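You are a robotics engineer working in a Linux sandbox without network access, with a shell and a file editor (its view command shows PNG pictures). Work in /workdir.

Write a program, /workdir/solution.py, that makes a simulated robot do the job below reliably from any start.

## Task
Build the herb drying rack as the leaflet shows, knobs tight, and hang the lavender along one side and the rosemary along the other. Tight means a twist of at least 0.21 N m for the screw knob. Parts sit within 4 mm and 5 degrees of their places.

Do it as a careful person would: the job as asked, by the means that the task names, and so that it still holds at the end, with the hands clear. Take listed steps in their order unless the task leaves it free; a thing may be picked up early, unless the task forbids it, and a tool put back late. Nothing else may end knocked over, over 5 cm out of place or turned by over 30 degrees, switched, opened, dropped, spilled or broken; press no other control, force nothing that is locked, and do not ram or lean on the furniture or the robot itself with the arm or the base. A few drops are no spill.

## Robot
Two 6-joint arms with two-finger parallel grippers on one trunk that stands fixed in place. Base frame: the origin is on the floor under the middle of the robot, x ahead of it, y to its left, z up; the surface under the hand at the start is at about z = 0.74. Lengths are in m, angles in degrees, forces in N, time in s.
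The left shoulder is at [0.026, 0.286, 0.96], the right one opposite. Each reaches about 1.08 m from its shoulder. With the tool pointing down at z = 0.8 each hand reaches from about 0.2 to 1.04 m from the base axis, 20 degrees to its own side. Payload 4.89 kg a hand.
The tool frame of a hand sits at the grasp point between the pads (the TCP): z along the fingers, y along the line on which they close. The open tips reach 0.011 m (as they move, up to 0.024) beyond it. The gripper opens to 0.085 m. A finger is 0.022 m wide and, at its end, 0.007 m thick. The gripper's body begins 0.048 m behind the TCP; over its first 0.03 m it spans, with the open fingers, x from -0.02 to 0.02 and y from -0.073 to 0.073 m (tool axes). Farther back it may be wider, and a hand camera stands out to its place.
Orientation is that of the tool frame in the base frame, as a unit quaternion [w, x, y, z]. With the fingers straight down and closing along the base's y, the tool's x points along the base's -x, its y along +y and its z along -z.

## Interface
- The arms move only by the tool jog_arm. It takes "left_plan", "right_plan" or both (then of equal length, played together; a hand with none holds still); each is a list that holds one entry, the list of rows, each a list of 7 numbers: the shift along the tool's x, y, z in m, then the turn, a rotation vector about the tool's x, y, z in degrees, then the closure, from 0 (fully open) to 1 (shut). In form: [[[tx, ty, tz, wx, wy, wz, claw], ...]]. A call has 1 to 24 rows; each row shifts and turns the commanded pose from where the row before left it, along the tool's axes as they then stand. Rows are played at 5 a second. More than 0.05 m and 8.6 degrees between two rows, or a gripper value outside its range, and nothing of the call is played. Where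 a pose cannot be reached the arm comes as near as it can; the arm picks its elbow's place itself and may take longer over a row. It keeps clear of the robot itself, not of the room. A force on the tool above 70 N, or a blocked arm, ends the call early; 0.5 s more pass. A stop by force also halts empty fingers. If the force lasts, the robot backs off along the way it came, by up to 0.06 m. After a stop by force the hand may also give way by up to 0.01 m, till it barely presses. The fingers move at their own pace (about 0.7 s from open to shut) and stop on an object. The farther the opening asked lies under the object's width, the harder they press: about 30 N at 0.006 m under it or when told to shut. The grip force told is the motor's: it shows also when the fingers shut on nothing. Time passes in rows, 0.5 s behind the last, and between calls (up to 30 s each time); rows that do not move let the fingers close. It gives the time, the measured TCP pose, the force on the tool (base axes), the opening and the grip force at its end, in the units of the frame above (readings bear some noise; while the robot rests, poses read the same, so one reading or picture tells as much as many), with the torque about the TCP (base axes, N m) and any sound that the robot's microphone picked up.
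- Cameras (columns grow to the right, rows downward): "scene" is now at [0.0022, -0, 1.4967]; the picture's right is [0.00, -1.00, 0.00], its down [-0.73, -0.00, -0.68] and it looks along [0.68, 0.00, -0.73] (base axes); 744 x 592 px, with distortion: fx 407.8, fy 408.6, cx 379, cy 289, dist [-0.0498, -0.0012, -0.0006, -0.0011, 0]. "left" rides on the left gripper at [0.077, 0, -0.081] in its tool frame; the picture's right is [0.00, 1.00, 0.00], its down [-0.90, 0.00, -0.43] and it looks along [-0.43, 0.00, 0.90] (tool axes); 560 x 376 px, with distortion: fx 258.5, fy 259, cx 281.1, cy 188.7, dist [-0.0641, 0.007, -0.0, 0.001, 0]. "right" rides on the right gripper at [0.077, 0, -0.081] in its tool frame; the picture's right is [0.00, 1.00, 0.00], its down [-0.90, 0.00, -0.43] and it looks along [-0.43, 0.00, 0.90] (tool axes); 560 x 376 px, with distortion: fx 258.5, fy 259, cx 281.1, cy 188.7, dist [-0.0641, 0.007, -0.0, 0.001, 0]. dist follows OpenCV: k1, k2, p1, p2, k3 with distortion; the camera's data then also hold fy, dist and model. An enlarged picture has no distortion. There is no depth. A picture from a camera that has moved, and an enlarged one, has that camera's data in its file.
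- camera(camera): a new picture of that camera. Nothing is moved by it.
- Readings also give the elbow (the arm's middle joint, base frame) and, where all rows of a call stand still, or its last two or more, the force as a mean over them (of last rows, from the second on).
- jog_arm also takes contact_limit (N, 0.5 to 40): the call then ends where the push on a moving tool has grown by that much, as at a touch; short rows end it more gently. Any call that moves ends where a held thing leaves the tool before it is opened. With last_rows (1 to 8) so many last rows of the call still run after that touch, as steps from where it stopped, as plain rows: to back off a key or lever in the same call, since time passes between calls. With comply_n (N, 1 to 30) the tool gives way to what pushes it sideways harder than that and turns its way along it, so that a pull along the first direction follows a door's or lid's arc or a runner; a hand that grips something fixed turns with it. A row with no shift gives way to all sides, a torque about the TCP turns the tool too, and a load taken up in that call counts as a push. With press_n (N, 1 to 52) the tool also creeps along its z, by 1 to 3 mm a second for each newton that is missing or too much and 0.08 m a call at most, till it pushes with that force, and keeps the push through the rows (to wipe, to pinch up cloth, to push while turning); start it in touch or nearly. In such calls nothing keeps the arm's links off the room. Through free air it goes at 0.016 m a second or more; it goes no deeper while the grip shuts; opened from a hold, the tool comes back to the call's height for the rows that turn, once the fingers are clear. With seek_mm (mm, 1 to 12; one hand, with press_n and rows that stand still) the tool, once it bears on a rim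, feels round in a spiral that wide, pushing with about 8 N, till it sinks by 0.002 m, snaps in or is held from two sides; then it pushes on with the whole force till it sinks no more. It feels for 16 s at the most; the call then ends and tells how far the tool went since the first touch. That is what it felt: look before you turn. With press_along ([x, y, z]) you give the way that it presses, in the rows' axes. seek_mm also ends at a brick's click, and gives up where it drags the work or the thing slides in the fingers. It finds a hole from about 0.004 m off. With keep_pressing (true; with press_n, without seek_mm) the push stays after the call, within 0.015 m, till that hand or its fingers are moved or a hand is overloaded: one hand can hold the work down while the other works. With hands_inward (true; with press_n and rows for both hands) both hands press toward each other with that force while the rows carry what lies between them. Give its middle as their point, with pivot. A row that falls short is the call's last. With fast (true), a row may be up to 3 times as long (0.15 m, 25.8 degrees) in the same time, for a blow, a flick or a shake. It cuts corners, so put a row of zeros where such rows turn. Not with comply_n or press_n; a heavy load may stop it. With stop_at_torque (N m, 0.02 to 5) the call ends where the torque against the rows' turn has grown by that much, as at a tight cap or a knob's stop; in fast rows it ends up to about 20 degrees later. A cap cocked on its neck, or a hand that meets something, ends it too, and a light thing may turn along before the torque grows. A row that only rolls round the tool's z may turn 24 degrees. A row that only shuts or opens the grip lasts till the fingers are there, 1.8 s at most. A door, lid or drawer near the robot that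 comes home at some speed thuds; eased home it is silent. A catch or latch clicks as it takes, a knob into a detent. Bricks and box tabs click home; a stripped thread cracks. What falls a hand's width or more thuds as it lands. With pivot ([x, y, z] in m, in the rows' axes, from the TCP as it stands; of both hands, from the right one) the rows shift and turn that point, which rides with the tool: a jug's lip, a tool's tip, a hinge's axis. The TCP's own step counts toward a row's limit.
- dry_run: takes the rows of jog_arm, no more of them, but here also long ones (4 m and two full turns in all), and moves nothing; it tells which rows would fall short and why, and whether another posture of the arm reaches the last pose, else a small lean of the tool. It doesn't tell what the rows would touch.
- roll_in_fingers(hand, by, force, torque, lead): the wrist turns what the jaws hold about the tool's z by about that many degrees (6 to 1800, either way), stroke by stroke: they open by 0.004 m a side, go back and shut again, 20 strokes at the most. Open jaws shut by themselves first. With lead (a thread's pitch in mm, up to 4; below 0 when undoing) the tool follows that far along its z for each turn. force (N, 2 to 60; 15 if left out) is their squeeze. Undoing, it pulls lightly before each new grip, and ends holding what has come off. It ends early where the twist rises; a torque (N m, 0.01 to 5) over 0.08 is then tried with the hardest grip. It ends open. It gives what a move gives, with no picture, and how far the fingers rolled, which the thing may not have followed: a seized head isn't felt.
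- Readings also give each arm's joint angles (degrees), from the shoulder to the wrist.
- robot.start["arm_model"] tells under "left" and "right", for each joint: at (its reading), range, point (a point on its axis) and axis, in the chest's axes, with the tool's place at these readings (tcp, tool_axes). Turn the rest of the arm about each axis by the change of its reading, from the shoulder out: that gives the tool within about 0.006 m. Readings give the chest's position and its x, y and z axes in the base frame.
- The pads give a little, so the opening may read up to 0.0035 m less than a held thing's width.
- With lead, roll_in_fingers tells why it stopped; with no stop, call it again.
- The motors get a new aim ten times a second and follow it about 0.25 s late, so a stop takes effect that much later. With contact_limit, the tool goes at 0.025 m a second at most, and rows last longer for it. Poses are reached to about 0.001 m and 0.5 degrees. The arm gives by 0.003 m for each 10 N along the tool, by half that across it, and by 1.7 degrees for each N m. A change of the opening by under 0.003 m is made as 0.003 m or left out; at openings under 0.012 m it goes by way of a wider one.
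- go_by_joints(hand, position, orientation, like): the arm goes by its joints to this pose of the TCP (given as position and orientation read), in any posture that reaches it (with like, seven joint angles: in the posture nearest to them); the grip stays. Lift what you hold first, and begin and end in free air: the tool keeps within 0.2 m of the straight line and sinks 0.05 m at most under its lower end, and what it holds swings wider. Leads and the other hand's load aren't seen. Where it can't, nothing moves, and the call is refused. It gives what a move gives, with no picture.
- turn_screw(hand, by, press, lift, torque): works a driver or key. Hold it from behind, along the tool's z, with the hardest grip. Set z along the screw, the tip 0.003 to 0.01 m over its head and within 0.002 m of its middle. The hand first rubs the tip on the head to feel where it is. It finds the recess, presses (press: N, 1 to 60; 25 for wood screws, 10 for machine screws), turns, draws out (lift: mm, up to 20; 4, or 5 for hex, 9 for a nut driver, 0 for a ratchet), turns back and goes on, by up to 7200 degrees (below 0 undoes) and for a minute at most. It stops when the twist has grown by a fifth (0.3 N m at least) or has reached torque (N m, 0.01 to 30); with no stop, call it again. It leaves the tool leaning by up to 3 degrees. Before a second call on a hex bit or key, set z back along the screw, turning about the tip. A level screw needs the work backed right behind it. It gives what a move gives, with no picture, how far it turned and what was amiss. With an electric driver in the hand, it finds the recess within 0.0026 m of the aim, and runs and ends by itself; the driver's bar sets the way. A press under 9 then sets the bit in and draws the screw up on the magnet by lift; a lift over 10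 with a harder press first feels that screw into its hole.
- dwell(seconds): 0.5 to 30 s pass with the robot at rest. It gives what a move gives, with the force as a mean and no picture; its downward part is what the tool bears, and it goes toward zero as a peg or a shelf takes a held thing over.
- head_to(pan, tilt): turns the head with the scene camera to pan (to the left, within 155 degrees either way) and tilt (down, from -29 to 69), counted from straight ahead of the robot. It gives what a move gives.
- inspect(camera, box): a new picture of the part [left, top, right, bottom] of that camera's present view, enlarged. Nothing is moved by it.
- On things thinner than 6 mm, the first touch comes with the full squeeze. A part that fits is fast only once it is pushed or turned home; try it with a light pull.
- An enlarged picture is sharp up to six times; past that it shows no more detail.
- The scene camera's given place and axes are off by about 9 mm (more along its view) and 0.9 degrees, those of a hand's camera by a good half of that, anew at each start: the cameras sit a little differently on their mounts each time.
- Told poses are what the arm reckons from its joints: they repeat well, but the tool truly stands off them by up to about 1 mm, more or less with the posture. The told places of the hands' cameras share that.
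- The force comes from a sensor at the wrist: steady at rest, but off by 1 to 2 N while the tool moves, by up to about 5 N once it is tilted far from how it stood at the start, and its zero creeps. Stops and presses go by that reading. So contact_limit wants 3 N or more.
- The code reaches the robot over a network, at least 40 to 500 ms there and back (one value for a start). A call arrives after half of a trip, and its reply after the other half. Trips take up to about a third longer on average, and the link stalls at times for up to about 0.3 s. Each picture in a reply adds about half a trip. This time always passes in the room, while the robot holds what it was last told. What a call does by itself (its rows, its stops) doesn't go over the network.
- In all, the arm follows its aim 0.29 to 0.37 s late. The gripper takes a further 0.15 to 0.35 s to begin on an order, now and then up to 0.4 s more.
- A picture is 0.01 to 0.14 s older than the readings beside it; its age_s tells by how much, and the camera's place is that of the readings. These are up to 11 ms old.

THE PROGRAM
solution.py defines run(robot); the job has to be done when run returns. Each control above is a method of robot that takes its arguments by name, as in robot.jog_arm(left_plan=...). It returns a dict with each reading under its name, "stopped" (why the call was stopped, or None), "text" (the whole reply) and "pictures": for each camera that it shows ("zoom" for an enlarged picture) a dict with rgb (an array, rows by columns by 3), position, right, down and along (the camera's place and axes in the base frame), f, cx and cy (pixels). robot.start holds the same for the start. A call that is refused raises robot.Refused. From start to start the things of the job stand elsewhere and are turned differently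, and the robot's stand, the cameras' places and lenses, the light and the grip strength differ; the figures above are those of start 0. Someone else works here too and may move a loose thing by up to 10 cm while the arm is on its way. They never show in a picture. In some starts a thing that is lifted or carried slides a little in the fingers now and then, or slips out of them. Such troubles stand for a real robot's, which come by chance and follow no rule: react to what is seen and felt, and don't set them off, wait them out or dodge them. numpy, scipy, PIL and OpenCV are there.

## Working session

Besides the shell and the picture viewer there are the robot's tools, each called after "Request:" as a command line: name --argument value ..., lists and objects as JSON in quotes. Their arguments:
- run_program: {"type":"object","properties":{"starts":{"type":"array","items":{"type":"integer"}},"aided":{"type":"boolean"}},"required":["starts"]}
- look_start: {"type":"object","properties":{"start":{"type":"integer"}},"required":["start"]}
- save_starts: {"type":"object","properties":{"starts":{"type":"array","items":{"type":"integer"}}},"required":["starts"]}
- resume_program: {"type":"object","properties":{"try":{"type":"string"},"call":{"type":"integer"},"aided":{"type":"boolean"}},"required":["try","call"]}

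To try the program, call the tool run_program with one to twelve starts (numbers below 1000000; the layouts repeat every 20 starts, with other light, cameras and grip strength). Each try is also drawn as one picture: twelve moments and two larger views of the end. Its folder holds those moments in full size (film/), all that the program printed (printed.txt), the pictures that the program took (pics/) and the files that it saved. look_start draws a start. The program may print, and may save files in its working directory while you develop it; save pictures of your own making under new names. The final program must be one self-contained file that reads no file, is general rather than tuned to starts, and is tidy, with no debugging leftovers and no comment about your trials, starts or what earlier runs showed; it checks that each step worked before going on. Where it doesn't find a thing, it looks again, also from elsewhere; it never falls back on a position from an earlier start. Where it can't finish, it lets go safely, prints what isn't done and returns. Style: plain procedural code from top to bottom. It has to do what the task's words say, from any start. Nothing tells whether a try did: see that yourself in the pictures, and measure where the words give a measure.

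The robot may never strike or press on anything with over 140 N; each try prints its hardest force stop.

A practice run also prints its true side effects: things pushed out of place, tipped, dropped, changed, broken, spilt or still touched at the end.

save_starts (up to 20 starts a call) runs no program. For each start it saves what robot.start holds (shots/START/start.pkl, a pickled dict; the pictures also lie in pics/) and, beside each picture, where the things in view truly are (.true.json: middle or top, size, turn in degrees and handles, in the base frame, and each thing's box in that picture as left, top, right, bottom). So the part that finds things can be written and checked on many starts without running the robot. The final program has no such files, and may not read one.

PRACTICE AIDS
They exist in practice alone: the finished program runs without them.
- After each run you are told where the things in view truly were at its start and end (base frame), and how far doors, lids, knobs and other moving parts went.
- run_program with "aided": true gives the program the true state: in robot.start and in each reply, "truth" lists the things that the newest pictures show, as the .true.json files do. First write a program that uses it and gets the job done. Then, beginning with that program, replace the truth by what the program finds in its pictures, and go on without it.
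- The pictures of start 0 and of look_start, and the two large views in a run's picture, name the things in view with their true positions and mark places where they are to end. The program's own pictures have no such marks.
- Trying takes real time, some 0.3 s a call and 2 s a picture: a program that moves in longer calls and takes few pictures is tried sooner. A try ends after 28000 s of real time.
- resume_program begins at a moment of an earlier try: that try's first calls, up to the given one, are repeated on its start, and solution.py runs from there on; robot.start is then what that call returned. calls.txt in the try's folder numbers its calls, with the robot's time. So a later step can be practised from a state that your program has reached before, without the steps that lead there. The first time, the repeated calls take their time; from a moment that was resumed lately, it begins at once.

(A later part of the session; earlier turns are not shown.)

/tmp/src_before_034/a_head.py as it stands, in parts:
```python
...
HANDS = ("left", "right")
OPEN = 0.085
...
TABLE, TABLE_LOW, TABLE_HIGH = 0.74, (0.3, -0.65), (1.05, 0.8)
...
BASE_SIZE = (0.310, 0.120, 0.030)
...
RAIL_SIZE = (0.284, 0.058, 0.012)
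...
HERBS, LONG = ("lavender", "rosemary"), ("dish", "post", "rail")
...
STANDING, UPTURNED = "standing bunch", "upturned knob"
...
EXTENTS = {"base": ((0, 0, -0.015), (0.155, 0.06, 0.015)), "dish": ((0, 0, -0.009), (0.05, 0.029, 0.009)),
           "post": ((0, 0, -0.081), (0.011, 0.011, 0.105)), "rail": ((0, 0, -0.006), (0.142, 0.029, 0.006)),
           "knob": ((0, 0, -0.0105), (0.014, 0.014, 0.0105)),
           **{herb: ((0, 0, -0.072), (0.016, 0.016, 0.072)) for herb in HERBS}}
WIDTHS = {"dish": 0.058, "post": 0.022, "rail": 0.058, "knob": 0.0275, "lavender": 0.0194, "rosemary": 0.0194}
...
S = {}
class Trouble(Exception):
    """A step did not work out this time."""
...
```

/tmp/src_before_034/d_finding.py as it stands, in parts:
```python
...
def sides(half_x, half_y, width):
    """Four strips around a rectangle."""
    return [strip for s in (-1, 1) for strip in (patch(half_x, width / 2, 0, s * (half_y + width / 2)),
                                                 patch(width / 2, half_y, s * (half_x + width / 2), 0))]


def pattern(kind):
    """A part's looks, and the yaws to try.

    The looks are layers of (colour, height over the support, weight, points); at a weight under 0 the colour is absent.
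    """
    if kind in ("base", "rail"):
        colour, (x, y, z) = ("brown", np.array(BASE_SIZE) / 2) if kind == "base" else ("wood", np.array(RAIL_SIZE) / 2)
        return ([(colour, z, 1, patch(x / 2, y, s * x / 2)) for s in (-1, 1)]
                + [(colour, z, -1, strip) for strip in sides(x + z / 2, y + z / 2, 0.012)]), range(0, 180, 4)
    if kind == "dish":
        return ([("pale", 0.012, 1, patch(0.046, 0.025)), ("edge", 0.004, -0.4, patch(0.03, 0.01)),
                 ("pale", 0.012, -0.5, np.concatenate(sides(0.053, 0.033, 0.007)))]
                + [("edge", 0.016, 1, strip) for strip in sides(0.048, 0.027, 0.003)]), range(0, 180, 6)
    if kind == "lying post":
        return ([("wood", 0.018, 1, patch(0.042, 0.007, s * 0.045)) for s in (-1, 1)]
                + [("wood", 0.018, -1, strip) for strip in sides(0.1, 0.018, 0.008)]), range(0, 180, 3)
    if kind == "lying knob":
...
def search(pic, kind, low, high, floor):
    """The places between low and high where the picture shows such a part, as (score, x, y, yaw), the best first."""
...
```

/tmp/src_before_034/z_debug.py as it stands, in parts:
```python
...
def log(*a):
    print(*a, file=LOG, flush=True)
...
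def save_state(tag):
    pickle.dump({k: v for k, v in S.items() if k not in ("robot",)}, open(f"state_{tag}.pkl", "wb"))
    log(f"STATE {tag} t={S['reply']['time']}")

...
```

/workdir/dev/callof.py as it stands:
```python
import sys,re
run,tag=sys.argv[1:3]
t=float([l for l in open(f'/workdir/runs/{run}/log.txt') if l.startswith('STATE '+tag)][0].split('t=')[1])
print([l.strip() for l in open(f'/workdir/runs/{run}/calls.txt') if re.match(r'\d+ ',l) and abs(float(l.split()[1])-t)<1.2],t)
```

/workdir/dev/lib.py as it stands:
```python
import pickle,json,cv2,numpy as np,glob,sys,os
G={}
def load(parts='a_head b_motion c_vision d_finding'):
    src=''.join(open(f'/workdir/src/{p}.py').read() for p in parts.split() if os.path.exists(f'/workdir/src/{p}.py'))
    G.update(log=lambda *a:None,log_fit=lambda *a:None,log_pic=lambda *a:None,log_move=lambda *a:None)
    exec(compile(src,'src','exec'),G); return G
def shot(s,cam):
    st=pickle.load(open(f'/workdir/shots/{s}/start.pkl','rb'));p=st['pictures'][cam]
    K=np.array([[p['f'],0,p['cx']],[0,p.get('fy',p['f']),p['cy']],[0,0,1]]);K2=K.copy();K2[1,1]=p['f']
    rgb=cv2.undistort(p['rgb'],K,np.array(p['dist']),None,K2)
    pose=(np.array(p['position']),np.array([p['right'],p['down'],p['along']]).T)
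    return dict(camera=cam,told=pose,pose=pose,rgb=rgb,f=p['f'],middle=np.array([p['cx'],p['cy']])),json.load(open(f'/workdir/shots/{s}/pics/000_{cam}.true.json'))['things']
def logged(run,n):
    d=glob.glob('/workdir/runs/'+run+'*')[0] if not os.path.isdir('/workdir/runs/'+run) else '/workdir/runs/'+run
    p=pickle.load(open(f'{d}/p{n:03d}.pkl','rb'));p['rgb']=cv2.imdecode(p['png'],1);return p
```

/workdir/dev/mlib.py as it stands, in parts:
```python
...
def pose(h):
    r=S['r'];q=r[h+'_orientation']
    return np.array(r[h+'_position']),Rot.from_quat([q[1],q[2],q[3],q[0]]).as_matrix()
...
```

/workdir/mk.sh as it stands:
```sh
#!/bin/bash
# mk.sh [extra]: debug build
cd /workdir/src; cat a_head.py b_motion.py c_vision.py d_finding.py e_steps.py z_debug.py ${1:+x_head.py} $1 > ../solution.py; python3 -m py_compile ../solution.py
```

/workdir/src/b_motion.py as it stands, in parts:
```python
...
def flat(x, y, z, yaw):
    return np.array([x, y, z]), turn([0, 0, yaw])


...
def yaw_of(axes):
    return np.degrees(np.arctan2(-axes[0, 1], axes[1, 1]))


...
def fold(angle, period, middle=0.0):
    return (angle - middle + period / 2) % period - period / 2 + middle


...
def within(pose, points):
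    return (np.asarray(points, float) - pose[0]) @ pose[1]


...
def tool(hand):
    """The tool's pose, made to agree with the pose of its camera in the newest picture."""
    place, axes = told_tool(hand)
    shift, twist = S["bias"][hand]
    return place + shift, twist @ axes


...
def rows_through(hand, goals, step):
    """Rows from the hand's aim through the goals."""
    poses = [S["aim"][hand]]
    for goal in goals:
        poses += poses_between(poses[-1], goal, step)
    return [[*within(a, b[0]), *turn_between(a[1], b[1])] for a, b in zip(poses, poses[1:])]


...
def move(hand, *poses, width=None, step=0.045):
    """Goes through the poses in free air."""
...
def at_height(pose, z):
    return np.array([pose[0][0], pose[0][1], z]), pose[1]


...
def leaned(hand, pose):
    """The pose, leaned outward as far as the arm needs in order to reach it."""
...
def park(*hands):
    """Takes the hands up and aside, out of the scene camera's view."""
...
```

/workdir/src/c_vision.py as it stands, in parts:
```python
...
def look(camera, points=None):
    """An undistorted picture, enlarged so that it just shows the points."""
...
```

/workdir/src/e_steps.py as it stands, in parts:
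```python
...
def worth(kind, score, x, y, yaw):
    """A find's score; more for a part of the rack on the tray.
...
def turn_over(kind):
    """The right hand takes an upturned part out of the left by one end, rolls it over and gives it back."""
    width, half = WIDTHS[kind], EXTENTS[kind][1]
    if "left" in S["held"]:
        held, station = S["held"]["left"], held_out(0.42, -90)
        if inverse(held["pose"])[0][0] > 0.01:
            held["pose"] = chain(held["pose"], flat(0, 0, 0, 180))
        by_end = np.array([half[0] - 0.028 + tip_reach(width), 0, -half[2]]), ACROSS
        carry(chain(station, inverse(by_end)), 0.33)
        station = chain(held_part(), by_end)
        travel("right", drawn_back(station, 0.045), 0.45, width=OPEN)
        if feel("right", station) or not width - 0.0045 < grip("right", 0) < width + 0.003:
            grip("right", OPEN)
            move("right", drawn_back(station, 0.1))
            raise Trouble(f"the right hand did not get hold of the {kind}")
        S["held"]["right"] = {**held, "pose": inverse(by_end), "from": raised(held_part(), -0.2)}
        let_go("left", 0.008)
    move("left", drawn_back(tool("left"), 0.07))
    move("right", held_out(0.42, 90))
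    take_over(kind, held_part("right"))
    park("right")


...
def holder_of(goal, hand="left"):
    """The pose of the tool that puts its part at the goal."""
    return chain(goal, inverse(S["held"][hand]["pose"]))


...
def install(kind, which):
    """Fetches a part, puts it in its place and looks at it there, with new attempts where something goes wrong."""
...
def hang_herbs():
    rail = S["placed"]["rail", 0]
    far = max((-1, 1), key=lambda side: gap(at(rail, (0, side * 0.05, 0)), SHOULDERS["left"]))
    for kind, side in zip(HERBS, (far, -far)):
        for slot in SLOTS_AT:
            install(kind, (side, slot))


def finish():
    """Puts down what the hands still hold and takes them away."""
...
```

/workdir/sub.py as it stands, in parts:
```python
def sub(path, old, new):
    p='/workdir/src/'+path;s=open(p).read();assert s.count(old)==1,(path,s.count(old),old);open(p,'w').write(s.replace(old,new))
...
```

View /workdir/runs/034_start79/film.png

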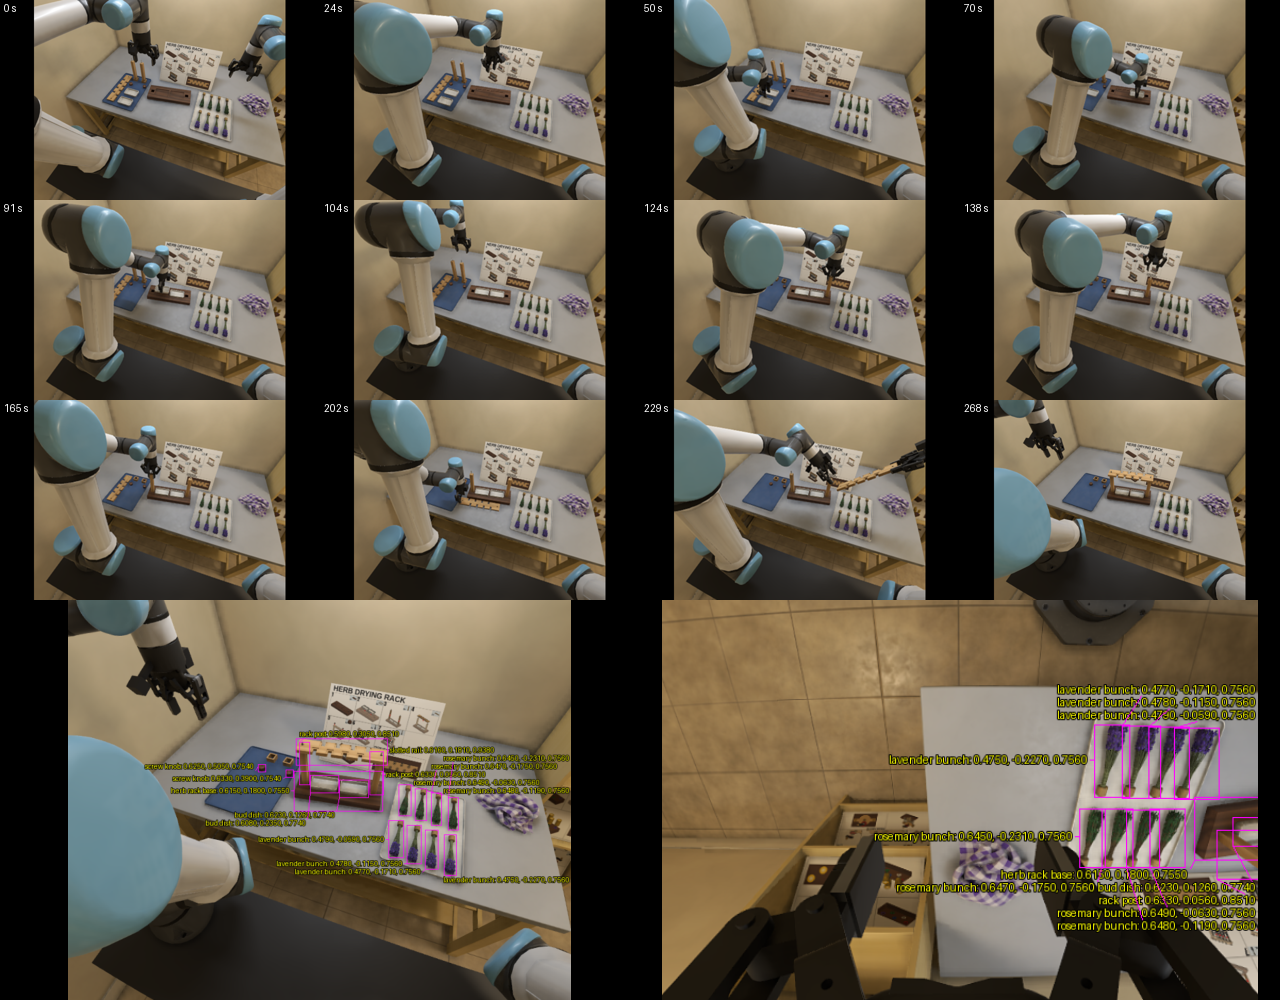

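```bash
cd /workdir; sed -i 's/held_out(0.42, /held_out(0.44, /; s/drawn_back(station, 0.045), 0.45/drawn_back(station, 0.045), 0.47/' src/e_steps.py
cat > src/x_head.py <<'EOF'

def restore(robot, run, tag):
    S.update(pickle.load(open(f"/workdir/runs/{run}/state_{tag}.pkl", "rb")))
    S.update(robot=robot, reply=robot.start, n=0); S["seen"] = {**{k: [] for k in [*EXTENTS, STANDING]}, **S["seen"]}
    for k, v in dict(spare=None, knocks=0, home=None, dropped=False).items(): S.setdefault(k, v)
def auto_restore(robot, tag):
    """Finds the saved state that goes with this resumed moment."""
    import glob
    for f in sorted(glob.glob(f"/workdir/runs/*/state_{tag}.pkl"), reverse=True):
        st = pickle.load(open(f, "rb"))
        if abs(st["reply"]["time"] - robot.start["time"]) < 0.6 and np.allclose(st["reply"]["left_position"], robot.start["left_position"], atol=0.0015):
            return restore(robot, f.split("/")[-2], tag)
    raise SystemExit("no state")
DICE = np.random.default_rng(int(time.time()))
def drop_on_way(goal, height, share):
    """Goes toward the goal and lets the part fall at this share of the way."""
    z = S["table"] + height; goal = holder_of(goal)
    poses = [at_height(pose, z) for pose in (S["aim"]["left"], goal) if pose[0][2] < z - 0.002]
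    rows = rows_through("left", [leaned("left", pose) for pose in poses + [goal]], 0.045)[:24]
    row = max(0, int(share * len(rows)) - 2); rows = rows[:row + 4]
    wide = 1 - (WIDTHS[S["held"]["left"]["kind"]] + 0.006) / OPEN
    S["reply"] = S["robot"].jog_arm(left_plan=[[[float(v) for v in r] + [S["claw"]["left"] if k < row else wide] for k, r in enumerate(rows)]])
    S["aim"]["left"] = tool("left"); S["claw"]["left"] = wide
    S["reply"] = S["robot"].dwell(seconds=1.0)
def where(name):
    aim = S["aim"]["left"]; park("left"); look("scene"); move("left", at_height(aim, max(aim[0][2], S["table"] + 0.3)), aim)
    return [((1e3 * within(S["base"], t["centre"])).round().astype(int).tolist(), round(fold(t["yaw"] - yaw_of(S["base"][1]), 180)), t["tilt"]) for t in S["truth"] if "centre" in t and name in t["name"]]
DROPS = []
real_carry = carry
def carry(goal, height):
    import inspect as _i
    if DROPS and _i.stack()[1].function.startswith(("set_", "hang")):
        share = DROPS.pop(0); drop_on_way(goal, height, share); kind = S["held"]["left"]["kind"]
        print(f"drop {share:.2f}", where("bunch" if kind in HERBS else kind)); log("DROPPED")
        raise Trouble("dropped")
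    real_carry(goal, height)
_print = print
def print(*a):
    if "dropped." not in str(a[0]): _print(*a)
EOF
cat > src/x_exp.py <<'EOF'

def run(robot):
    auto_restore(robot, "post"); DROPS.extend(DICE.uniform(0.2, 1, 4))
    try:
        install("rail", 0); print("ok")
    except (Trouble, Missing) as why:
        print("failed", why)
    finish()
EOF
./mk.sh x_exp.py; for s in 55 58 68 72 73 74 75 76 77 78 79; do echo $s $(python3 dev/callof.py 033_start$s post) $(python3 dev/callof.py 033_start$s dish) $(python3 dev/callof.py 033_start$s ready); done
```

```text
55 ['83 173.5 s jog_arm', '84 173.8 s inspect'] 173.5 ['39 99.9 s jog_arm', '40 100.3 s inspect'] 99.9 ['9 28.0 s jog_arm', '10 28.4 s inspect'] 28.0
58 ['88 180.8 s jog_arm', '89 180.9 s inspect'] 180.8 ['51 121.6 s jog_arm', '52 121.8 s inspect'] 121.6 ['19 68.9 s jog_arm', '20 69.1 s inspect'] 68.9
68 ['85 173.5 s jog_arm', '86 173.6 s inspect'] 173.5 ['48 118.6 s jog_arm', '49 118.7 s inspect'] 118.6 ['20 68.4 s jog_arm', '21 68.5 s inspect'] 68.4
72 ['96 172.0 s jog_arm', '97 172.1 s inspect'] 172.0 ['49 103.0 s jog_arm', '50 103.2 s inspect'] 103.0 ['9 27.6 s jog_arm', '10 27.8 s inspect'] 27.6
73 ['82 167.6 s jog_arm', '83 167.9 s inspect'] 167.6 ['41 100.0 s jog_arm', '42 100.3 s inspect'] 100.0 ['9 28.1 s jog_arm', '10 28.4 s inspect'] 28.1
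74 ['69 143.7 s jog_arm', '70 143.8 s inspect'] 143.7 ['39 94.3 s jog_arm', '40 94.4 s inspect'] 94.3 ['11 30.5 s jog_arm', '12 30.7 s inspect'] 30.5
75 ['84 168.9 s jog_arm', '85 169.2 s inspect'] 168.9 ['45 104.0 s jog_arm', '46 104.3 s inspect'] 104.0 ['9 27.6 s jog_arm', '10 27.9 s inspect'] 27.6
76 ['102 196.7 s jog_arm', '103 197.0 s inspect'] 196.7 ['50 113.0 s jog_arm', '51 113.3 s inspect'] 113.0 ['11 30.5 s jog_arm', '12 30.7 s inspect'] 30.5
77 ['100 186.9 s jog_arm', '101 187.0 s inspect'] 186.9 ['47 111.3 s jog_arm', '48 111.5 s inspect'] 111.3 ['17 62.4 s jog_arm', '18 62.5 s inspect'] 62.4
78 ['92 187.5 s jog_arm', '93 187.8 s inspect'] 187.5 ['54 126.0 s jog_arm', '55 126.2 s inspect'] 126.0 ['17 65.3 s jog_arm', '18 65.5 s inspect'] 65.3
79 ['88 167.7 s jog_arm', '89 167.9 s inspect'] 167.7 ['43 99.0 s jog_arm', '44 99.2 s inspect'] 99.0 ['11 30.2 s jog_arm', '12 30.4 s inspect'] 30.2
```

Request:
resume_program --try "033_start55" --call 84 --aided true

```text
start 55: the program crashed; ended at 174 s after 0 calls; force stops 0; side effects: none; picture: runs/035_start55/film.png
truly, at the start (base frame, m): herb rack base middle [0.662, 0.079, 0.755], turned -83.0 degrees; rack post middle [0.746, 0.391, 0.848], turned -88.0 degrees; bud dish middle [0.511, 0.345, 0.753], turned -88.0 degrees; rack post middle [0.749, 0.316, 0.848], turned -88.0 degrees; bud dish middle [0.6, 0.348, 0.753], turned -88.0 degrees; slotted rail middle [0.598, 0.458, 0.75], turned -175.0 degrees; lavender bunch middle [0.523, -0.143, 0.756], turned -90.0 degrees; lavender bunch middle [0.524, -0.199, 0.756], turned -90.0 degrees; lavender bunch middle [0.525, -0.255, 0.756], turned -90.0 degrees; lavender bunch middle [0.526, -0.311, 0.756], turned -90.0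 degrees; rosemary bunch middle [0.693, -0.141, 0.756], turned -90.0 degrees; rosemary bunch middle [0.694, -0.197, 0.756], turned -90.0 degrees; rosemary bunch middle [0.695, -0.253, 0.756], turned -90.0 degrees; rosemary bunch middle [0.696, -0.309, 0.756], turned -90.0 degrees; screw knob middle [0.678, 0.389, 0.754], turned 92.0 degrees; screw knob middle [0.669, 0.301, 0.754], turned 114.0 degrees
truly, at the end (base frame, m): herb rack base middle [0.662, 0.079, 0.755], turned -83.0 degrees; rack post middle [0.646, 0.204, 0.851], turned -83.0 degrees; bud dish middle [0.669, 0.024, 0.774], turned -83.0 degrees; rack post middle [0.678, -0.047, 0.851], turned -83.0 degrees; bud dish middle [0.656, 0.133, 0.774], turned -83.0 degrees; slotted rail middle [0.598, 0.458, 0.75], turned -175.0 degrees; lavender bunch middle [0.523, -0.143, 0.756], turned -90.0 degrees; lavender bunch middle [0.524, -0.199, 0.756], turned -90.0 degrees; lavender bunch middle [0.525, -0.255, 0.756], turned -90.0 degrees; lavender bunch middle [0.526, -0.311, 0.756], turned -90.0 degrees; rosemary bunch middle [0.693, -0.141, 0.756], turned -90.0 degrees; rosemary bunch middle [0.694, -0.197, 0.756], turned -90.0 degrees; rosemary bunch middle [0.695, -0.253, 0.756], turned -90.0 degrees; rosemary bunch middle [0.696, -0.309, 0.756], turned -90.0 degrees; screw knob middle [0.678, 0.389, 0.754], turned 92.0 degrees; screw knob middle [0.669, 0.301, 0.754], turned 114.0 degrees
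Traceback (most recent call last):
  File "solution.py", line 1822, in run
    install("rail", 0); print("ok")
    ~~~~~~~^^^^^^^^^^^
  File "solution.py", line 1651, in install
    log("==", kind, which, attempt, S["reply"]["time"])  #DBG
    ~~~^^^^^^^^^^^^^^^^^^^^^^^^^^^^^^^^^^^^^^^^^^^^^^^^
  File "solution.py", line 1743, in log
    print(*a, file=LOG, flush=True)
    ~~~~~^^^^^^^^^^^^^^^^^^^^^^^^^^
TypeError: print() got an unexpected keyword argument 'file'
```

Request:
resume_program --try "033_start58" --call 89 --aided true

```text
start 58: the program crashed; ended at 181 s after 0 calls; force stops 0; side effects: none; picture: runs/036_start58/film.png
truly, at the start (base frame, m): herb rack base middle [0.837, 0.138, 0.755], turned -77.0 degrees; rack post middle [0.893, 0.447, 0.848], turned -90.0 degrees; bud dish middle [0.656, 0.408, 0.753], turned -90.0 degrees; rack post middle [0.893, 0.372, 0.848], turned -90.0 degrees; bud dish middle [0.746, 0.408, 0.753], turned -90.0 degrees; slotted rail middle [0.768, 0.52, 0.75], turned 0.0 degrees; lavender bunch middle [0.671, -0.098, 0.756], turned -88.0 degrees; lavender bunch middle [0.674, -0.154, 0.756], turned -88.0 degrees; lavender bunch middle [0.677, -0.21, 0.756], turned -88.0 degrees; lavender bunch middle [0.68, -0.266, 0.756], turned -88.0 degrees; rosemary bunch middle [0.841, -0.089, 0.756], turned -88.0 degrees; rosemary bunch middle [0.844, -0.145, 0.756], turned -88.0 degrees; rosemary bunch middle [0.847, -0.201, 0.756], turned -88.0 degrees; rosemary bunch middle [0.85, -0.257, 0.756], turned -88.0 degrees; screw knob middle [0.805, 0.422, 0.754], turned 17.0 degrees; screw knob middle [0.85, 0.368, 0.754], turned 154.0 degrees
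truly, at the end (base frame, m): herb rack base middle [0.747, 0.134, 0.755], turned -77.0 degrees; rack post middle [0.776, 0.012, 0.851], turned -77.0 degrees; bud dish middle [0.735, 0.188, 0.774], turned -77.0 degrees; rack post middle [0.718, 0.257, 0.851], turned -77.0 degrees; bud dish middle [0.76, 0.082, 0.774], turned -77.0 degrees; slotted rail middle [0.855, 0.478, 0.75], turned -33.0 degrees; lavender bunch middle [0.671, -0.098, 0.756], turned -88.0 degrees; lavender bunch middle [0.674, -0.154, 0.756], turned -88.0 degrees; lavender bunch middle [0.677, -0.21, 0.756], turned -88.0 degrees; lavender bunch middle [0.68, -0.266, 0.756], turned -88.0 degrees; rosemary bunch middle [0.841, -0.089, 0.756], turned -88.0 degrees; rosemary bunch middle [0.844, -0.145, 0.756], turned -88.0 degrees; rosemary bunch middle [0.847, -0.201, 0.756], turned -88.0 degrees; rosemary bunch middle [0.85, -0.257, 0.756], turned -88.0 degrees; screw knob middle [0.832, 0.373, 0.754], turned -15.0 degrees; screw knob middle [0.842, 0.304, 0.754], turned 122.0 degrees
Traceback (most recent call last):
  File "solution.py", line 1822, in run
    install("rail", 0); print("ok")
    ~~~~~~~^^^^^^^^^^^
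  File "solution.py", line 1651, in install
    log("==", kind, which, attempt, S["reply"]["time"])  #DBG
    ~~~^^^^^^^^^^^^^^^^^^^^^^^^^^^^^^^^^^^^^^^^^^^^^^^^
  File "solution.py", line 1743, in log
    print(*a, file=LOG, flush=True)
    ~~~~~^^^^^^^^^^^^^^^^^^^^^^^^^^
TypeError: print() got an unexpected keyword argument 'file'
```

Request:
resume_program --try "033_start68" --call 86 --aided true

```text
start 68: the program crashed; ended at 174 s after 0 calls; force stops 0; side effects: none; picture: runs/037_start68/film.png
truly, at the start (base frame, m): herb rack base middle [0.669, -0.06, 0.755], turned 152.0 degrees; rack post middle [0.789, 0.294, 0.848], turned -84.0 degrees; bud dish middle [0.557, 0.23, 0.753], turned -84.0 degrees; rack post middle [0.796, 0.219, 0.848], turned -84.0 degrees; bud dish middle [0.647, 0.24, 0.753], turned -84.0 degrees; slotted rail middle [0.657, 0.353, 0.75], turned 6.0 degrees; lavender bunch middle [0.584, -0.269, 0.756], turned -93.0 degrees; lavender bunch middle [0.582, -0.325, 0.756], turned -93.0 degrees; lavender bunch middle [0.58, -0.381, 0.756], turned -93.0 degrees; lavender bunch middle [0.578, -0.437, 0.756], turned -93.0 degrees; rosemary bunch middle [0.754, -0.274, 0.756], turned -93.0 degrees; rosemary bunch middle [0.752, -0.33, 0.756], turned -93.0 degrees; rosemary bunch middle [0.75, -0.386, 0.756], turned -93.0 degrees; rosemary bunch middle [0.748, -0.442, 0.756], turned -93.0 degrees; screw knob middle [0.721, 0.287, 0.754], turned 96.0 degrees; screw knob middle [0.729, 0.212, 0.754], turned 96.0 degrees
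truly, at the end (base frame, m): herb rack base middle [0.669, 0.039, 0.755], turned 171.0 degrees; rack post middle [0.793, 0.02, 0.851], turned -98.0 degrees; bud dish middle [0.723, 0.03, 0.774], turned -9.0 degrees; rack post middle [0.544, 0.058, 0.851], turned -98.0 degrees; bud dish middle [0.614, 0.047, 0.774], turned -9.0 degrees; slotted rail middle [0.657, 0.353, 0.75], turned 6.0 degrees; lavender bunch middle [0.584, -0.269, 0.756], turned -93.0 degrees; lavender bunch middle [0.582, -0.325, 0.756], turned -93.0 degrees; lavender bunch middle [0.58, -0.381, 0.756], turned -93.0 degrees; lavender bunch middle [0.578, -0.437, 0.756], turned -93.0 degrees; rosemary bunch middle [0.754, -0.274, 0.756], turned -93.0 degrees; rosemary bunch middle [0.752, -0.33, 0.756], turned -93.0 degrees; rosemary bunch middle [0.75, -0.386, 0.756], turned -93.0 degrees; rosemary bunch middle [0.748, -0.442, 0.756], turned -93.0 degrees; screw knob middle [0.721, 0.287, 0.754], turned 96.0 degrees; screw knob middle [0.729, 0.212, 0.754], turned 96.0 degrees
Traceback (most recent call last):
  File "solution.py", line 1822, in run
    install("rail", 0); print("ok")
    ~~~~~~~^^^^^^^^^^^
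  File "solution.py", line 1651, in install
    log("==", kind, which, attempt, S["reply"]["time"])  #DBG
    ~~~^^^^^^^^^^^^^^^^^^^^^^^^^^^^^^^^^^^^^^^^^^^^^^^^
  File "solution.py", line 1743, in log
    print(*a, file=LOG, flush=True)
    ~~~~~^^^^^^^^^^^^^^^^^^^^^^^^^^
TypeError: print() got an unexpected keyword argument 'file'
```

Request:
resume_program --try "033_start74" --call 70 --aided true

```text
start 74: the program crashed; ended at 144 s after 0 calls; force stops 0; side effects: none; picture: runs/038_start74/film.png
truly, at the start (base frame, m): herb rack base middle [0.665, 0.181, 0.755], turned -94.0 degrees; rack post middle [0.797, 0.477, 0.848], turned -91.0 degrees; bud dish middle [0.559, 0.444, 0.753], turned -91.0 degrees; rack post middle [0.795, 0.402, 0.848], turned -91.0 degrees; bud dish middle [0.65, 0.433, 0.753], turned -91.0 degrees; slotted rail middle [0.674, 0.553, 0.75], turned -1.0 degrees; lavender bunch middle [0.582, -0.056, 0.756], turned -91.0 degrees; lavender bunch middle [0.582, -0.112, 0.756], turned -91.0 degrees; lavender bunch middle [0.582, -0.168, 0.756], turned -91.0 degrees; lavender bunch middle [0.582, -0.224, 0.756], turned -91.0 degrees; rosemary bunch middle [0.752, -0.056, 0.756], turned -91.0 degrees; rosemary bunch middle [0.752, -0.112, 0.756], turned -91.0 degrees; rosemary bunch middle [0.752, -0.168, 0.756], turned -91.0 degrees; rosemary bunch middle [0.752, -0.224, 0.756], turned -91.0 degrees; screw knob middle [0.729, 0.479, 0.754], turned 89.0 degrees; screw knob middle [0.718, 0.391, 0.754], turned 37.0 degrees
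truly, at the end (base frame, m): herb rack base middle [0.665, 0.181, 0.755], turned -94.0 degrees; rack post middle [0.674, 0.307, 0.851], turned -94.0 degrees; bud dish middle [0.661, 0.126, 0.774], turned -94.0 degrees; rack post middle [0.656, 0.055, 0.851], turned -94.0 degrees; bud dish middle [0.669, 0.235, 0.774], turned -94.0 degrees; slotted rail middle [0.674, 0.553, 0.75], turned -1.0 degrees; lavender bunch middle [0.582, -0.056, 0.756], turned -91.0 degrees; lavender bunch middle [0.582, -0.112, 0.756], turned -91.0 degrees; lavender bunch middle [0.582, -0.168, 0.756], turned -91.0 degrees; lavender bunch middle [0.582, -0.224, 0.756], turned -91.0 degrees; rosemary bunch middle [0.752, -0.056, 0.756], turned -91.0 degrees; rosemary bunch middle [0.752, -0.112, 0.756], turned -91.0 degrees; rosemary bunch middle [0.752, -0.168, 0.756], turned -91.0 degrees; rosemary bunch middle [0.752, -0.224, 0.756], turned -91.0 degrees; screw knob middle [0.729, 0.479, 0.754], turned 89.0 degrees; screw knob middle [0.718, 0.391, 0.754], turned 37.0 degrees
Traceback (most recent call last):
  File "solution.py", line 1822, in run
    install("rail", 0); print("ok")
    ~~~~~~~^^^^^^^^^^^
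  File "solution.py", line 1651, in install
    log("==", kind, which, attempt, S["reply"]["time"])  #DBG
    ~~~^^^^^^^^^^^^^^^^^^^^^^^^^^^^^^^^^^^^^^^^^^^^^^^^
  File "solution.py", line 1743, in log
    print(*a, file=LOG, flush=True)
    ~~~~~^^^^^^^^^^^^^^^^^^^^^^^^^^
TypeError: print() got an unexpected keyword argument 'file'
```

```bash
cd /workdir; python3 - <<'EOF'
s=open('src/x_head.py').read(); s=s[:s.index('_print = print')]; open('src/x_head.py','w').write(s)
EOF
./mk.sh x_exp.py
```

```text
(no output)
```

Request:
resume_program --try "033_start55" --call 84 --aided true

```text
start 55: the program ran to its end; ended at 404 s after 85 calls; force stops 0; side effects: herb rail was dropped, not set down; picture: runs/039_start55/film.png
truly, at the start (base frame, m): herb rack base middle [0.662, 0.079, 0.755], turned -83.0 degrees; rack post middle [0.746, 0.391, 0.848], turned -88.0 degrees; bud dish middle [0.511, 0.345, 0.753], turned -88.0 degrees; rack post middle [0.749, 0.316, 0.848], turned -88.0 degrees; bud dish middle [0.6, 0.348, 0.753], turned -88.0 degrees; slotted rail middle [0.598, 0.458, 0.75], turned -175.0 degrees; lavender bunch middle [0.523, -0.143, 0.756], turned -90.0 degrees; lavender bunch middle [0.524, -0.199, 0.756], turned -90.0 degrees; lavender bunch middle [0.525, -0.255, 0.756], turned -90.0 degrees; lavender bunch middle [0.526, -0.311, 0.756], turned -90.0 degrees; rosemary bunch middle [0.693, -0.141, 0.756], turned -90.0 degrees; rosemary bunch middle [0.694, -0.197, 0.756], turned -90.0 degrees; rosemary bunch middle [0.695, -0.253, 0.756], turned -90.0 degrees; rosemary bunch middle [0.696, -0.309, 0.756], turned -90.0 degrees; screw knob middle [0.678, 0.389, 0.754], turned 92.0 degrees; screw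 knob middle [0.669, 0.301, 0.754], turned 114.0 degrees
truly, at the end (base frame, m): herb rack base middle [0.662, 0.079, 0.755], turned -83.0 degrees; rack post middle [0.646, 0.204, 0.851], turned -83.0 degrees; bud dish middle [0.669, 0.024, 0.774], turned -83.0 degrees; rack post middle [0.678, -0.047, 0.851], turned -83.0 degrees; bud dish middle [0.656, 0.133, 0.774], turned -83.0 degrees; slotted rail middle [0.663, 0.079, 0.938], turned 97.0 degrees; lavender bunch middle [0.523, -0.144, 0.756], turned -90.0 degrees; lavender bunch middle [0.524, -0.2, 0.756], turned -90.0 degrees; lavender bunch middle [0.525, -0.256, 0.756], turned -90.0 degrees; lavender bunch middle [0.526, -0.312, 0.756], turned -90.0 degrees; rosemary bunch middle [0.693, -0.141, 0.756], turned -90.0 degrees; rosemary bunch middle [0.694, -0.197, 0.756], turned -90.0 degrees; rosemary bunch middle [0.695, -0.253, 0.756], turned -90.0 degrees; rosemary bunch middle [0.696, -0.309, 0.756], turned -90.0 degrees; screw knob middle [0.678, 0.389, 0.754], turned 92.0 degrees; screw knob middle [0.669, 0.301, 0.754], turned 114.0 degrees
drop 0.25 [([-383, -18, -20], 88, 0)]
Trying again: dropped.
drop 0.46 [([-295, -19, -7], 71, 8)]
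Trying again: dropped.
drop 0.83 [([26, -170, -19], 26, 11)]
Trying again: dropped.
drop 0.68 [([18, -152, -24], 18, 0)]
Trying again: dropped.
ok
```

Request:
resume_program --try "033_start58" --call 89 --aided true

```text
start 58: the program ran to its end; ended at 508 s after 115 calls; force stops 0; side effects: herb rail was dropped, not set down; picture: runs/040_start58/film.png
truly, at the start (base frame, m): herb rack base middle [0.837, 0.138, 0.755], turned -77.0 degrees; rack post middle [0.893, 0.447, 0.848], turned -90.0 degrees; bud dish middle [0.656, 0.408, 0.753], turned -90.0 degrees; rack post middle [0.893, 0.372, 0.848], turned -90.0 degrees; bud dish middle [0.746, 0.408, 0.753], turned -90.0 degrees; slotted rail middle [0.768, 0.52, 0.75], turned 0.0 degrees; lavender bunch middle [0.671, -0.098, 0.756], turned -88.0 degrees; lavender bunch middle [0.674, -0.154, 0.756], turned -88.0 degrees; lavender bunch middle [0.677, -0.21, 0.756], turned -88.0 degrees; lavender bunch middle [0.68, -0.266, 0.756], turned -88.0 degrees; rosemary bunch middle [0.841, -0.089, 0.756], turned -88.0 degrees; rosemary bunch middle [0.844, -0.145, 0.756], turned -88.0 degrees; rosemary bunch middle [0.847, -0.201, 0.756], turned -88.0 degrees; rosemary bunch middle [0.85, -0.257, 0.756], turned -88.0 degrees; screw knob middle [0.805, 0.422, 0.754], turned 17.0 degrees; screw knob middle [0.85, 0.368, 0.754], turned 154.0 degrees
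truly, at the end (base frame, m): herb rack base middle [0.747, 0.134, 0.755], turned -77.0 degrees; rack post middle [0.776, 0.012, 0.851], turned -77.0 degrees; bud dish middle [0.735, 0.188, 0.774], turned -77.0 degrees; rack post middle [0.718, 0.257, 0.851], turned -77.0 degrees; bud dish middle [0.759, 0.081, 0.774], turned -77.0 degrees; slotted rail middle [0.748, 0.135, 0.938], turned 103.0 degrees; lavender bunch middle [0.671, -0.098, 0.756], turned -88.0 degrees; lavender bunch middle [0.674, -0.154, 0.756], turned -88.0 degrees; lavender bunch middle [0.677, -0.21, 0.756], turned -88.0 degrees; lavender bunch middle [0.68, -0.266, 0.756], turned -88.0 degrees; rosemary bunch middle [0.841, -0.089, 0.756], turned -88.0 degrees; rosemary bunch middle [0.844, -0.145, 0.756], turned -88.0 degrees; rosemary bunch middle [0.847, -0.201, 0.756], turned -88.0 degrees; rosemary bunch middle [0.85, -0.257, 0.756], turned -88.0 degrees; screw knob middle [0.831, 0.373, 0.754], turned -17.0 degrees; screw knob middle [0.849, 0.302, 0.754], turned 101.0 degrees
drop 0.60 [([-253, 151, -7], 49, 5)]
Trying again: dropped.
Trying again: the fingers met something on their way to the rail.
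drop 0.46 [([-253, 150, -7], 47, 5)]
Trying again: dropped.
drop 0.43 [([-255, 149, -7], 47, 5)]
Trying again: dropped.
drop 1.00 [([-61, 103, 4], -18, 176)]
Trying again: dropped.
ok
```

Request:
resume_program --try "033_start68" --call 86 --aided true

```text
start 68: the program ran to its end; ended at 426 s after 88 calls; force stops 0; side effects: herb rail was dropped, not set down; picture: runs/041_start68/film.png
truly, at the start (base frame, m): herb rack base middle [0.669, -0.06, 0.755], turned 152.0 degrees; rack post middle [0.789, 0.294, 0.848], turned -84.0 degrees; bud dish middle [0.557, 0.23, 0.753], turned -84.0 degrees; rack post middle [0.796, 0.219, 0.848], turned -84.0 degrees; bud dish middle [0.647, 0.24, 0.753], turned -84.0 degrees; slotted rail middle [0.657, 0.353, 0.75], turned 6.0 degrees; lavender bunch middle [0.584, -0.269, 0.756], turned -93.0 degrees; lavender bunch middle [0.582, -0.325, 0.756], turned -93.0 degrees; lavender bunch middle [0.58, -0.381, 0.756], turned -93.0 degrees; lavender bunch middle [0.578, -0.437, 0.756], turned -93.0 degrees; rosemary bunch middle [0.754, -0.274, 0.756], turned -93.0 degrees; rosemary bunch middle [0.752, -0.33, 0.756], turned -93.0 degrees; rosemary bunch middle [0.75, -0.386, 0.756], turned -93.0 degrees; rosemary bunch middle [0.748, -0.442, 0.756], turned -93.0 degrees; screw knob middle [0.721, 0.287, 0.754], turned 96.0 degrees; screw knob middle [0.729, 0.212, 0.754], turned 96.0 degrees
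truly, at the end (base frame, m): herb rack base middle [0.669, 0.039, 0.755], turned 171.0 degrees; rack post middle [0.793, 0.02, 0.851], turned -98.0 degrees; bud dish middle [0.723, 0.03, 0.774], turned -9.0 degrees; rack post middle [0.544, 0.058, 0.851], turned -98.0 degrees; bud dish middle [0.614, 0.047, 0.774], turned -9.0 degrees; slotted rail middle [0.67, 0.039, 0.938], turned -9.0 degrees; lavender bunch middle [0.584, -0.269, 0.756], turned -93.0 degrees; lavender bunch middle [0.582, -0.325, 0.756], turned -93.0 degrees; lavender bunch middle [0.58, -0.381, 0.756], turned -93.0 degrees; lavender bunch middle [0.578, -0.437, 0.756], turned -93.0 degrees; rosemary bunch middle [0.754, -0.274, 0.756], turned -93.0 degrees; rosemary bunch middle [0.752, -0.33, 0.756], turned -93.0 degrees; rosemary bunch middle [0.75, -0.386, 0.756], turned -93.0 degrees; rosemary bunch middle [0.748, -0.442, 0.756], turned -93.0 degrees; screw knob middle [0.721, 0.287, 0.754], turned 96.0 degrees; screw knob middle [0.722, 0.184, 0.754], turned 99.0 degrees
drop 0.63 [([-43, 209, -8], -3, 4)]
Trying again: dropped.
drop 0.58 [([-41, 210, -8], -3, 4)]
Trying again: dropped.
drop 0.65 [([-42, 210, -8], -4, 4)]
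Trying again: dropped.
drop 0.49 [([-42, 212, -8], -4, 4)]
Trying again: dropped.
ok
```

Request:
resume_program --try "033_start74" --call 70 --aided true

```text
start 74: the program ran to its end; ended at 347 s after 75 calls; force stops 0; side effects: none; picture: runs/042_start74/film.png
truly, at the start (base frame, m): herb rack base middle [0.665, 0.181, 0.755], turned -94.0 degrees; rack post middle [0.797, 0.477, 0.848], turned -91.0 degrees; bud dish middle [0.559, 0.444, 0.753], turned -91.0 degrees; rack post middle [0.795, 0.402, 0.848], turned -91.0 degrees; bud dish middle [0.65, 0.433, 0.753], turned -91.0 degrees; slotted rail middle [0.674, 0.553, 0.75], turned -1.0 degrees; lavender bunch middle [0.582, -0.056, 0.756], turned -91.0 degrees; lavender bunch middle [0.582, -0.112, 0.756], turned -91.0 degrees; lavender bunch middle [0.582, -0.168, 0.756], turned -91.0 degrees; lavender bunch middle [0.582, -0.224, 0.756], turned -91.0 degrees; rosemary bunch middle [0.752, -0.056, 0.756], turned -91.0 degrees; rosemary bunch middle [0.752, -0.112, 0.756], turned -91.0 degrees; rosemary bunch middle [0.752, -0.168, 0.756], turned -91.0 degrees; rosemary bunch middle [0.752, -0.224, 0.756], turned -91.0 degrees; screw knob middle [0.729, 0.479, 0.754], turned 89.0 degrees; screw knob middle [0.718, 0.391, 0.754], turned 37.0 degrees
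truly, at the end (base frame, m): herb rack base middle [0.665, 0.181, 0.755], turned -94.0 degrees; rack post middle [0.674, 0.306, 0.851], turned -94.0 degrees; bud dish middle [0.661, 0.126, 0.774], turned -94.0 degrees; rack post middle [0.657, 0.055, 0.851], turned -94.0 degrees; bud dish middle [0.669, 0.235, 0.774], turned -94.0 degrees; slotted rail middle [0.47, 0.028, 0.751], turned 176.0 degrees; lavender bunch middle [0.576, -0.035, 0.757], turned -40.0 degrees; lavender bunch middle [0.582, -0.112, 0.756], turned -91.0 degrees; lavender bunch middle [0.582, -0.168, 0.756], turned -91.0 degrees; lavender bunch middle [0.582, -0.224, 0.756], turned -91.0 degrees; rosemary bunch middle [0.752, -0.056, 0.756], turned -91.0 degrees; rosemary bunch middle [0.752, -0.112, 0.756], turned -91.0 degrees; rosemary bunch middle [0.752, -0.168, 0.756], turned -91.0 degrees; rosemary bunch middle [0.752, -0.224, 0.756], turned -91.0 degrees; screw knob middle [0.73, 0.482, 0.754], turned 93.0 degrees; screw knob middle [0.717, 0.391, 0.754], turned 37.0 degrees
drop 0.77 [([-152, 92, -7], 23, 167)]
Trying again: dropped.
drop 0.62 [([165, -185, -18], 90, 168)]
Trying again: dropped.
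failed no loose rail can be found within reach
```

```bash
cd /workdir; tac runs/042_start74/log.txt | awk '/DROPPED/{exit} {print}' | tac | grep -v "^  t=" | cut -c1-200 | sed 's/  */ /g'
```

```text
TROUBLE dropped
== rail 0 2 279.7
pic 12 left f=231
FIT [12] rail_outline sup=0.24 m=-11 at=[666.2 178.7 942.6] yaw=-93.8 d=[ 1.7 -0.7 -1.1] [-0.1 -0.2 0.2] err=[196.1 150.7 185.6] tilt=168
pic 13 left f=231
spot rail []
pic 14 scene f=490
spot rail [[0.109, 0.615, -0.598, 164.0], [0.104, 0.643, 0.067, 40.0]]
pic 15 left f=231
spot rail []
pic 16 left f=231
spot rail []
pic 17 left f=231
spot rail []
pic 18 right f=231
spot rail []
pic 19 right f=231
spot rail []
```

```bash
cd /workdir; python3 dev/ov.py /workdir/runs/042_start74 2 13r 14r 15r 18r; python3 -c "
import pickle;print(pickle.load(open('/workdir/runs/033_start74/state_post.pkl','rb'))['tray'])"
```

```text
((array([0.6775    , 0.48999993, 0.        ]), array([[1., 0., 0.],
       [0., 1., 0.],
       [0., 0., 1.]])), array([ 0.17000001,  0.12999999, -0.0075    ]))
```

View /tmp/a.png

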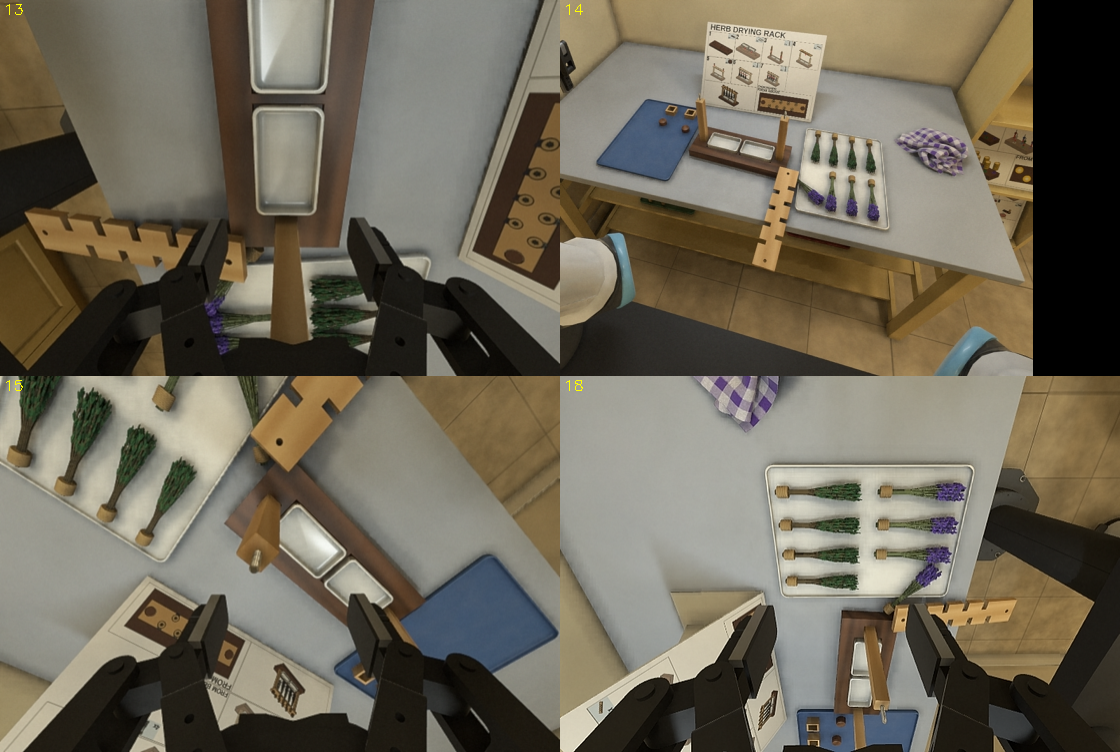

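```bash
cd /workdir/dev; cat > t32.py <<'EOF'
import lib, sys, pickle, numpy as np, cv2
G = lib.load('a_head b_motion c_vision d_finding e_steps'); globals().update(G)
old=G["pattern"]
for w in (-1,-0.8,-0.65):
    def pat(kind,w=w):
        l,y=old(kind); return [(c,z,w if k<0 else k,p) for c,z,k,p in l],y
    G["pattern"]=pat
    G["S"].update(pickle.load(open(f"/workdir/runs/033_start74/state_post.pkl", "rb")))
    for n in (13,14,18):
        pic=lib.logged("042_start74",n)
        print(w,n,[np.round(f,2).tolist() for f in search(pic,"rail",TABLE_LOW,TABLE_HIGH,0.744) if worth("rail",*f)][:5])
    for s in (55,58,68,72,73,75,76,77,78):
        G["S"].update(pickle.load(open(f"/workdir/runs/033_start{s}/state_ready.pkl", "rb")))
        pic=lib.logged(f"033_start{s}",1)
        print("   ",s,[round(float(f[0]),2) for f in search(pic,"rail",TABLE_LOW,TABLE_HIGH,0.744) if worth("rail",*f)][:4],end="")
    print()
EOF
python3 t32.py
```

```text
-1 13 [[0.11, 0.49, 0.03, 156.0]]
-1 14 [[0.11, 0.61, -0.6, 164.0], [0.1, 0.64, 0.07, 40.0]]
-1 18 []
    55 [0.62]    58 [0.3, 0.1]    68 [0.63]    72 [0.56]    73 [0.65]    75 [0.58]    76 [0.6, 0.1]    77 [0.63, 0.1]    78 [0.49]
-0.8 13 [[0.16, 0.49, 0.03, 156.0]]
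-0.8 14 [[0.16, 0.61, -0.6, 164.0], [0.13, 0.61, 0.04, 24.0], [0.11, 0.67, 0.18, 92.0], [0.11, 0.82, 0.37, 20.0]]
-0.8 18 [[0.12, 0.47, 0.0, 52.0], [0.11, 0.62, 0.3, 100.0]]
    55 [0.65, 0.12, 0.11]    58 [0.38, 0.13, 0.11]    68 [0.64, 0.11]    72 [0.6, 0.12]    73 [0.68, 0.12]    75 [0.62, 0.12, 0.12]    76 [0.63, 0.15, 0.12]    77 [0.64, 0.12]    78 [0.53, 0.14, 0.13]
-0.65 13 [[0.2, 0.49, 0.03, 160.0], [0.11, 0.53, -0.08, 100.0], [0.11, 0.86, -0.12, 28.0], [0.1, 0.66, -0.12, 84.0]]
-0.65 14 [[0.22, 0.61, -0.6, 164.0], [0.18, 0.5, 0.02, 176.0]]
-0.65 18 [[0.17, 0.47, 0.0, 52.0], [0.13, 0.62, 0.3, 100.0], [0.12, 0.67, 0.18, 84.0], [0.1, 0.53, 0.11, 120.0]]
    55 [0.67, 0.16]    58 [0.44, 0.15, 0.15]    68 [0.65]    72 [0.63]    73 [0.71]    75 [0.65, 0.16]    76 [0.66, 0.2]    77 [0.64]    78 [0.57, 0.19, 0.15]
```

```bash
cd /workdir; python3 - <<'EOF'
from sub import *
sub('d_finding.py','''        colour, (x, y, z) = ("brown", np.array(BASE_SIZE) / 2) if kind == "base" else ("wood", np.array(RAIL_SIZE) / 2)
''','''        colour, weight, size = ("brown", -1, BASE_SIZE) if kind == "base" else ("wood", -0.65, RAIL_SIZE)
        x, y, z = np.array(size) / 2
''')
sub('d_finding.py','''[(colour, z, -1, strip) for strip in sides(x + z''','''[(colour, z, weight, strip) for strip in sides(x + z''')
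EOF
cat > src/x_exp.py <<'EOF'

def run(robot):
    restore(robot, "033_start74", "post")
    for hand in HANDS: S["aim"][hand] = tool(hand)
    S["seen"]["rail"] = []
    real = fetch
    def fetch2(kind, attempt):
        S["dropped"] = True; S["home"] = S["home"] or (flat(0.674, 0.553, 0.7566, 0) if kind == "rail" else None); real(kind, attempt)
    globals()["fetch"] = fetch2
    try:
        install("rail", 0); print("ok"); globals()["fetch"] = real
        for side in (-1, 1): install("knob", side)
        save_state("knobs")
        hang_herbs()
    except (Trouble, Missing) as why:
        print("failed", why)
    finish()
EOF
./mk.sh x_exp.py; grep " 27[0-9]\.\| 28[0-3]" runs/042_start74/calls.txt
```

```text
118 271.4 s dwell
119 275.4 s jog_arm
120 275.6 s inspect
121 279.7 s jog_arm
122 281.1 s jog_arm
```

Request:
resume_program --try "042_start74" --call 121 --aided true

```text
start 74: the program ran to its end; ended at 1153 s after 318 calls; force stops 0; side effects: none; picture: runs/043_start74/film.png
truly, at the start (base frame, m): herb rack base middle [0.665, 0.181, 0.755], turned -94.0 degrees; rack post middle [0.797, 0.477, 0.848], turned -91.0 degrees; bud dish middle [0.559, 0.444, 0.753], turned -91.0 degrees; rack post middle [0.795, 0.402, 0.848], turned -91.0 degrees; bud dish middle [0.65, 0.433, 0.753], turned -91.0 degrees; slotted rail middle [0.674, 0.553, 0.75], turned -1.0 degrees; lavender bunch middle [0.582, -0.056, 0.756], turned -91.0 degrees; lavender bunch middle [0.582, -0.112, 0.756], turned -91.0 degrees; lavender bunch middle [0.582, -0.168, 0.756], turned -91.0 degrees; lavender bunch middle [0.582, -0.224, 0.756], turned -91.0 degrees; rosemary bunch middle [0.752, -0.056, 0.756], turned -91.0 degrees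; rosemary bunch middle [0.752, -0.112, 0.756], turned -91.0 degrees; rosemary bunch middle [0.752, -0.168, 0.756], turned -91.0 degrees; rosemary bunch middle [0.752, -0.224, 0.756], turned -91.0 degrees; screw knob middle [0.729, 0.479, 0.754], turned 89.0 degrees; screw knob middle [0.718, 0.391, 0.754], turned 37.0 degrees
truly, at the end (base frame, m): herb rack base middle [0.665, 0.181, 0.755], turned -94.0 degrees; rack post middle [0.674, 0.306, 0.851], turned -95.0 degrees; bud dish middle [0.661, 0.126, 0.774], turned -94.0 degrees; rack post middle [0.657, 0.055, 0.852], turned -95.0 degrees; bud dish middle [0.669, 0.235, 0.774], turned -94.0 degrees; slotted rail middle [0.666, 0.181, 0.938], turned 86.0 degrees; lavender bunch middle [0.678, 0.097, 0.891], turned 19.0 degrees; lavender bunch middle [0.68, 0.145, 0.89], turned 154.0 degrees; lavender bunch middle [0.683, 0.193, 0.89], turned 100.0 degrees; lavender bunch middle [0.687, 0.241, 0.89], turned 19.0 degrees; rosemary bunch middle [0.656, 0.264, 0.89], turned 20.0 degrees; rosemary bunch middle [0.654, 0.216, 0.89], turned 18.0 degrees; rosemary bunch middle [0.649, 0.169, 0.89], turned 20.0 degrees; rosemary bunch middle [0.646, 0.121, 0.891], turned 19.0 degrees; screw knob middle [0.674, 0.306, 0.954], turned 69.0 degrees; screw knob middle [0.657, 0.056, 0.954], turned 106.0 degrees
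ok
```

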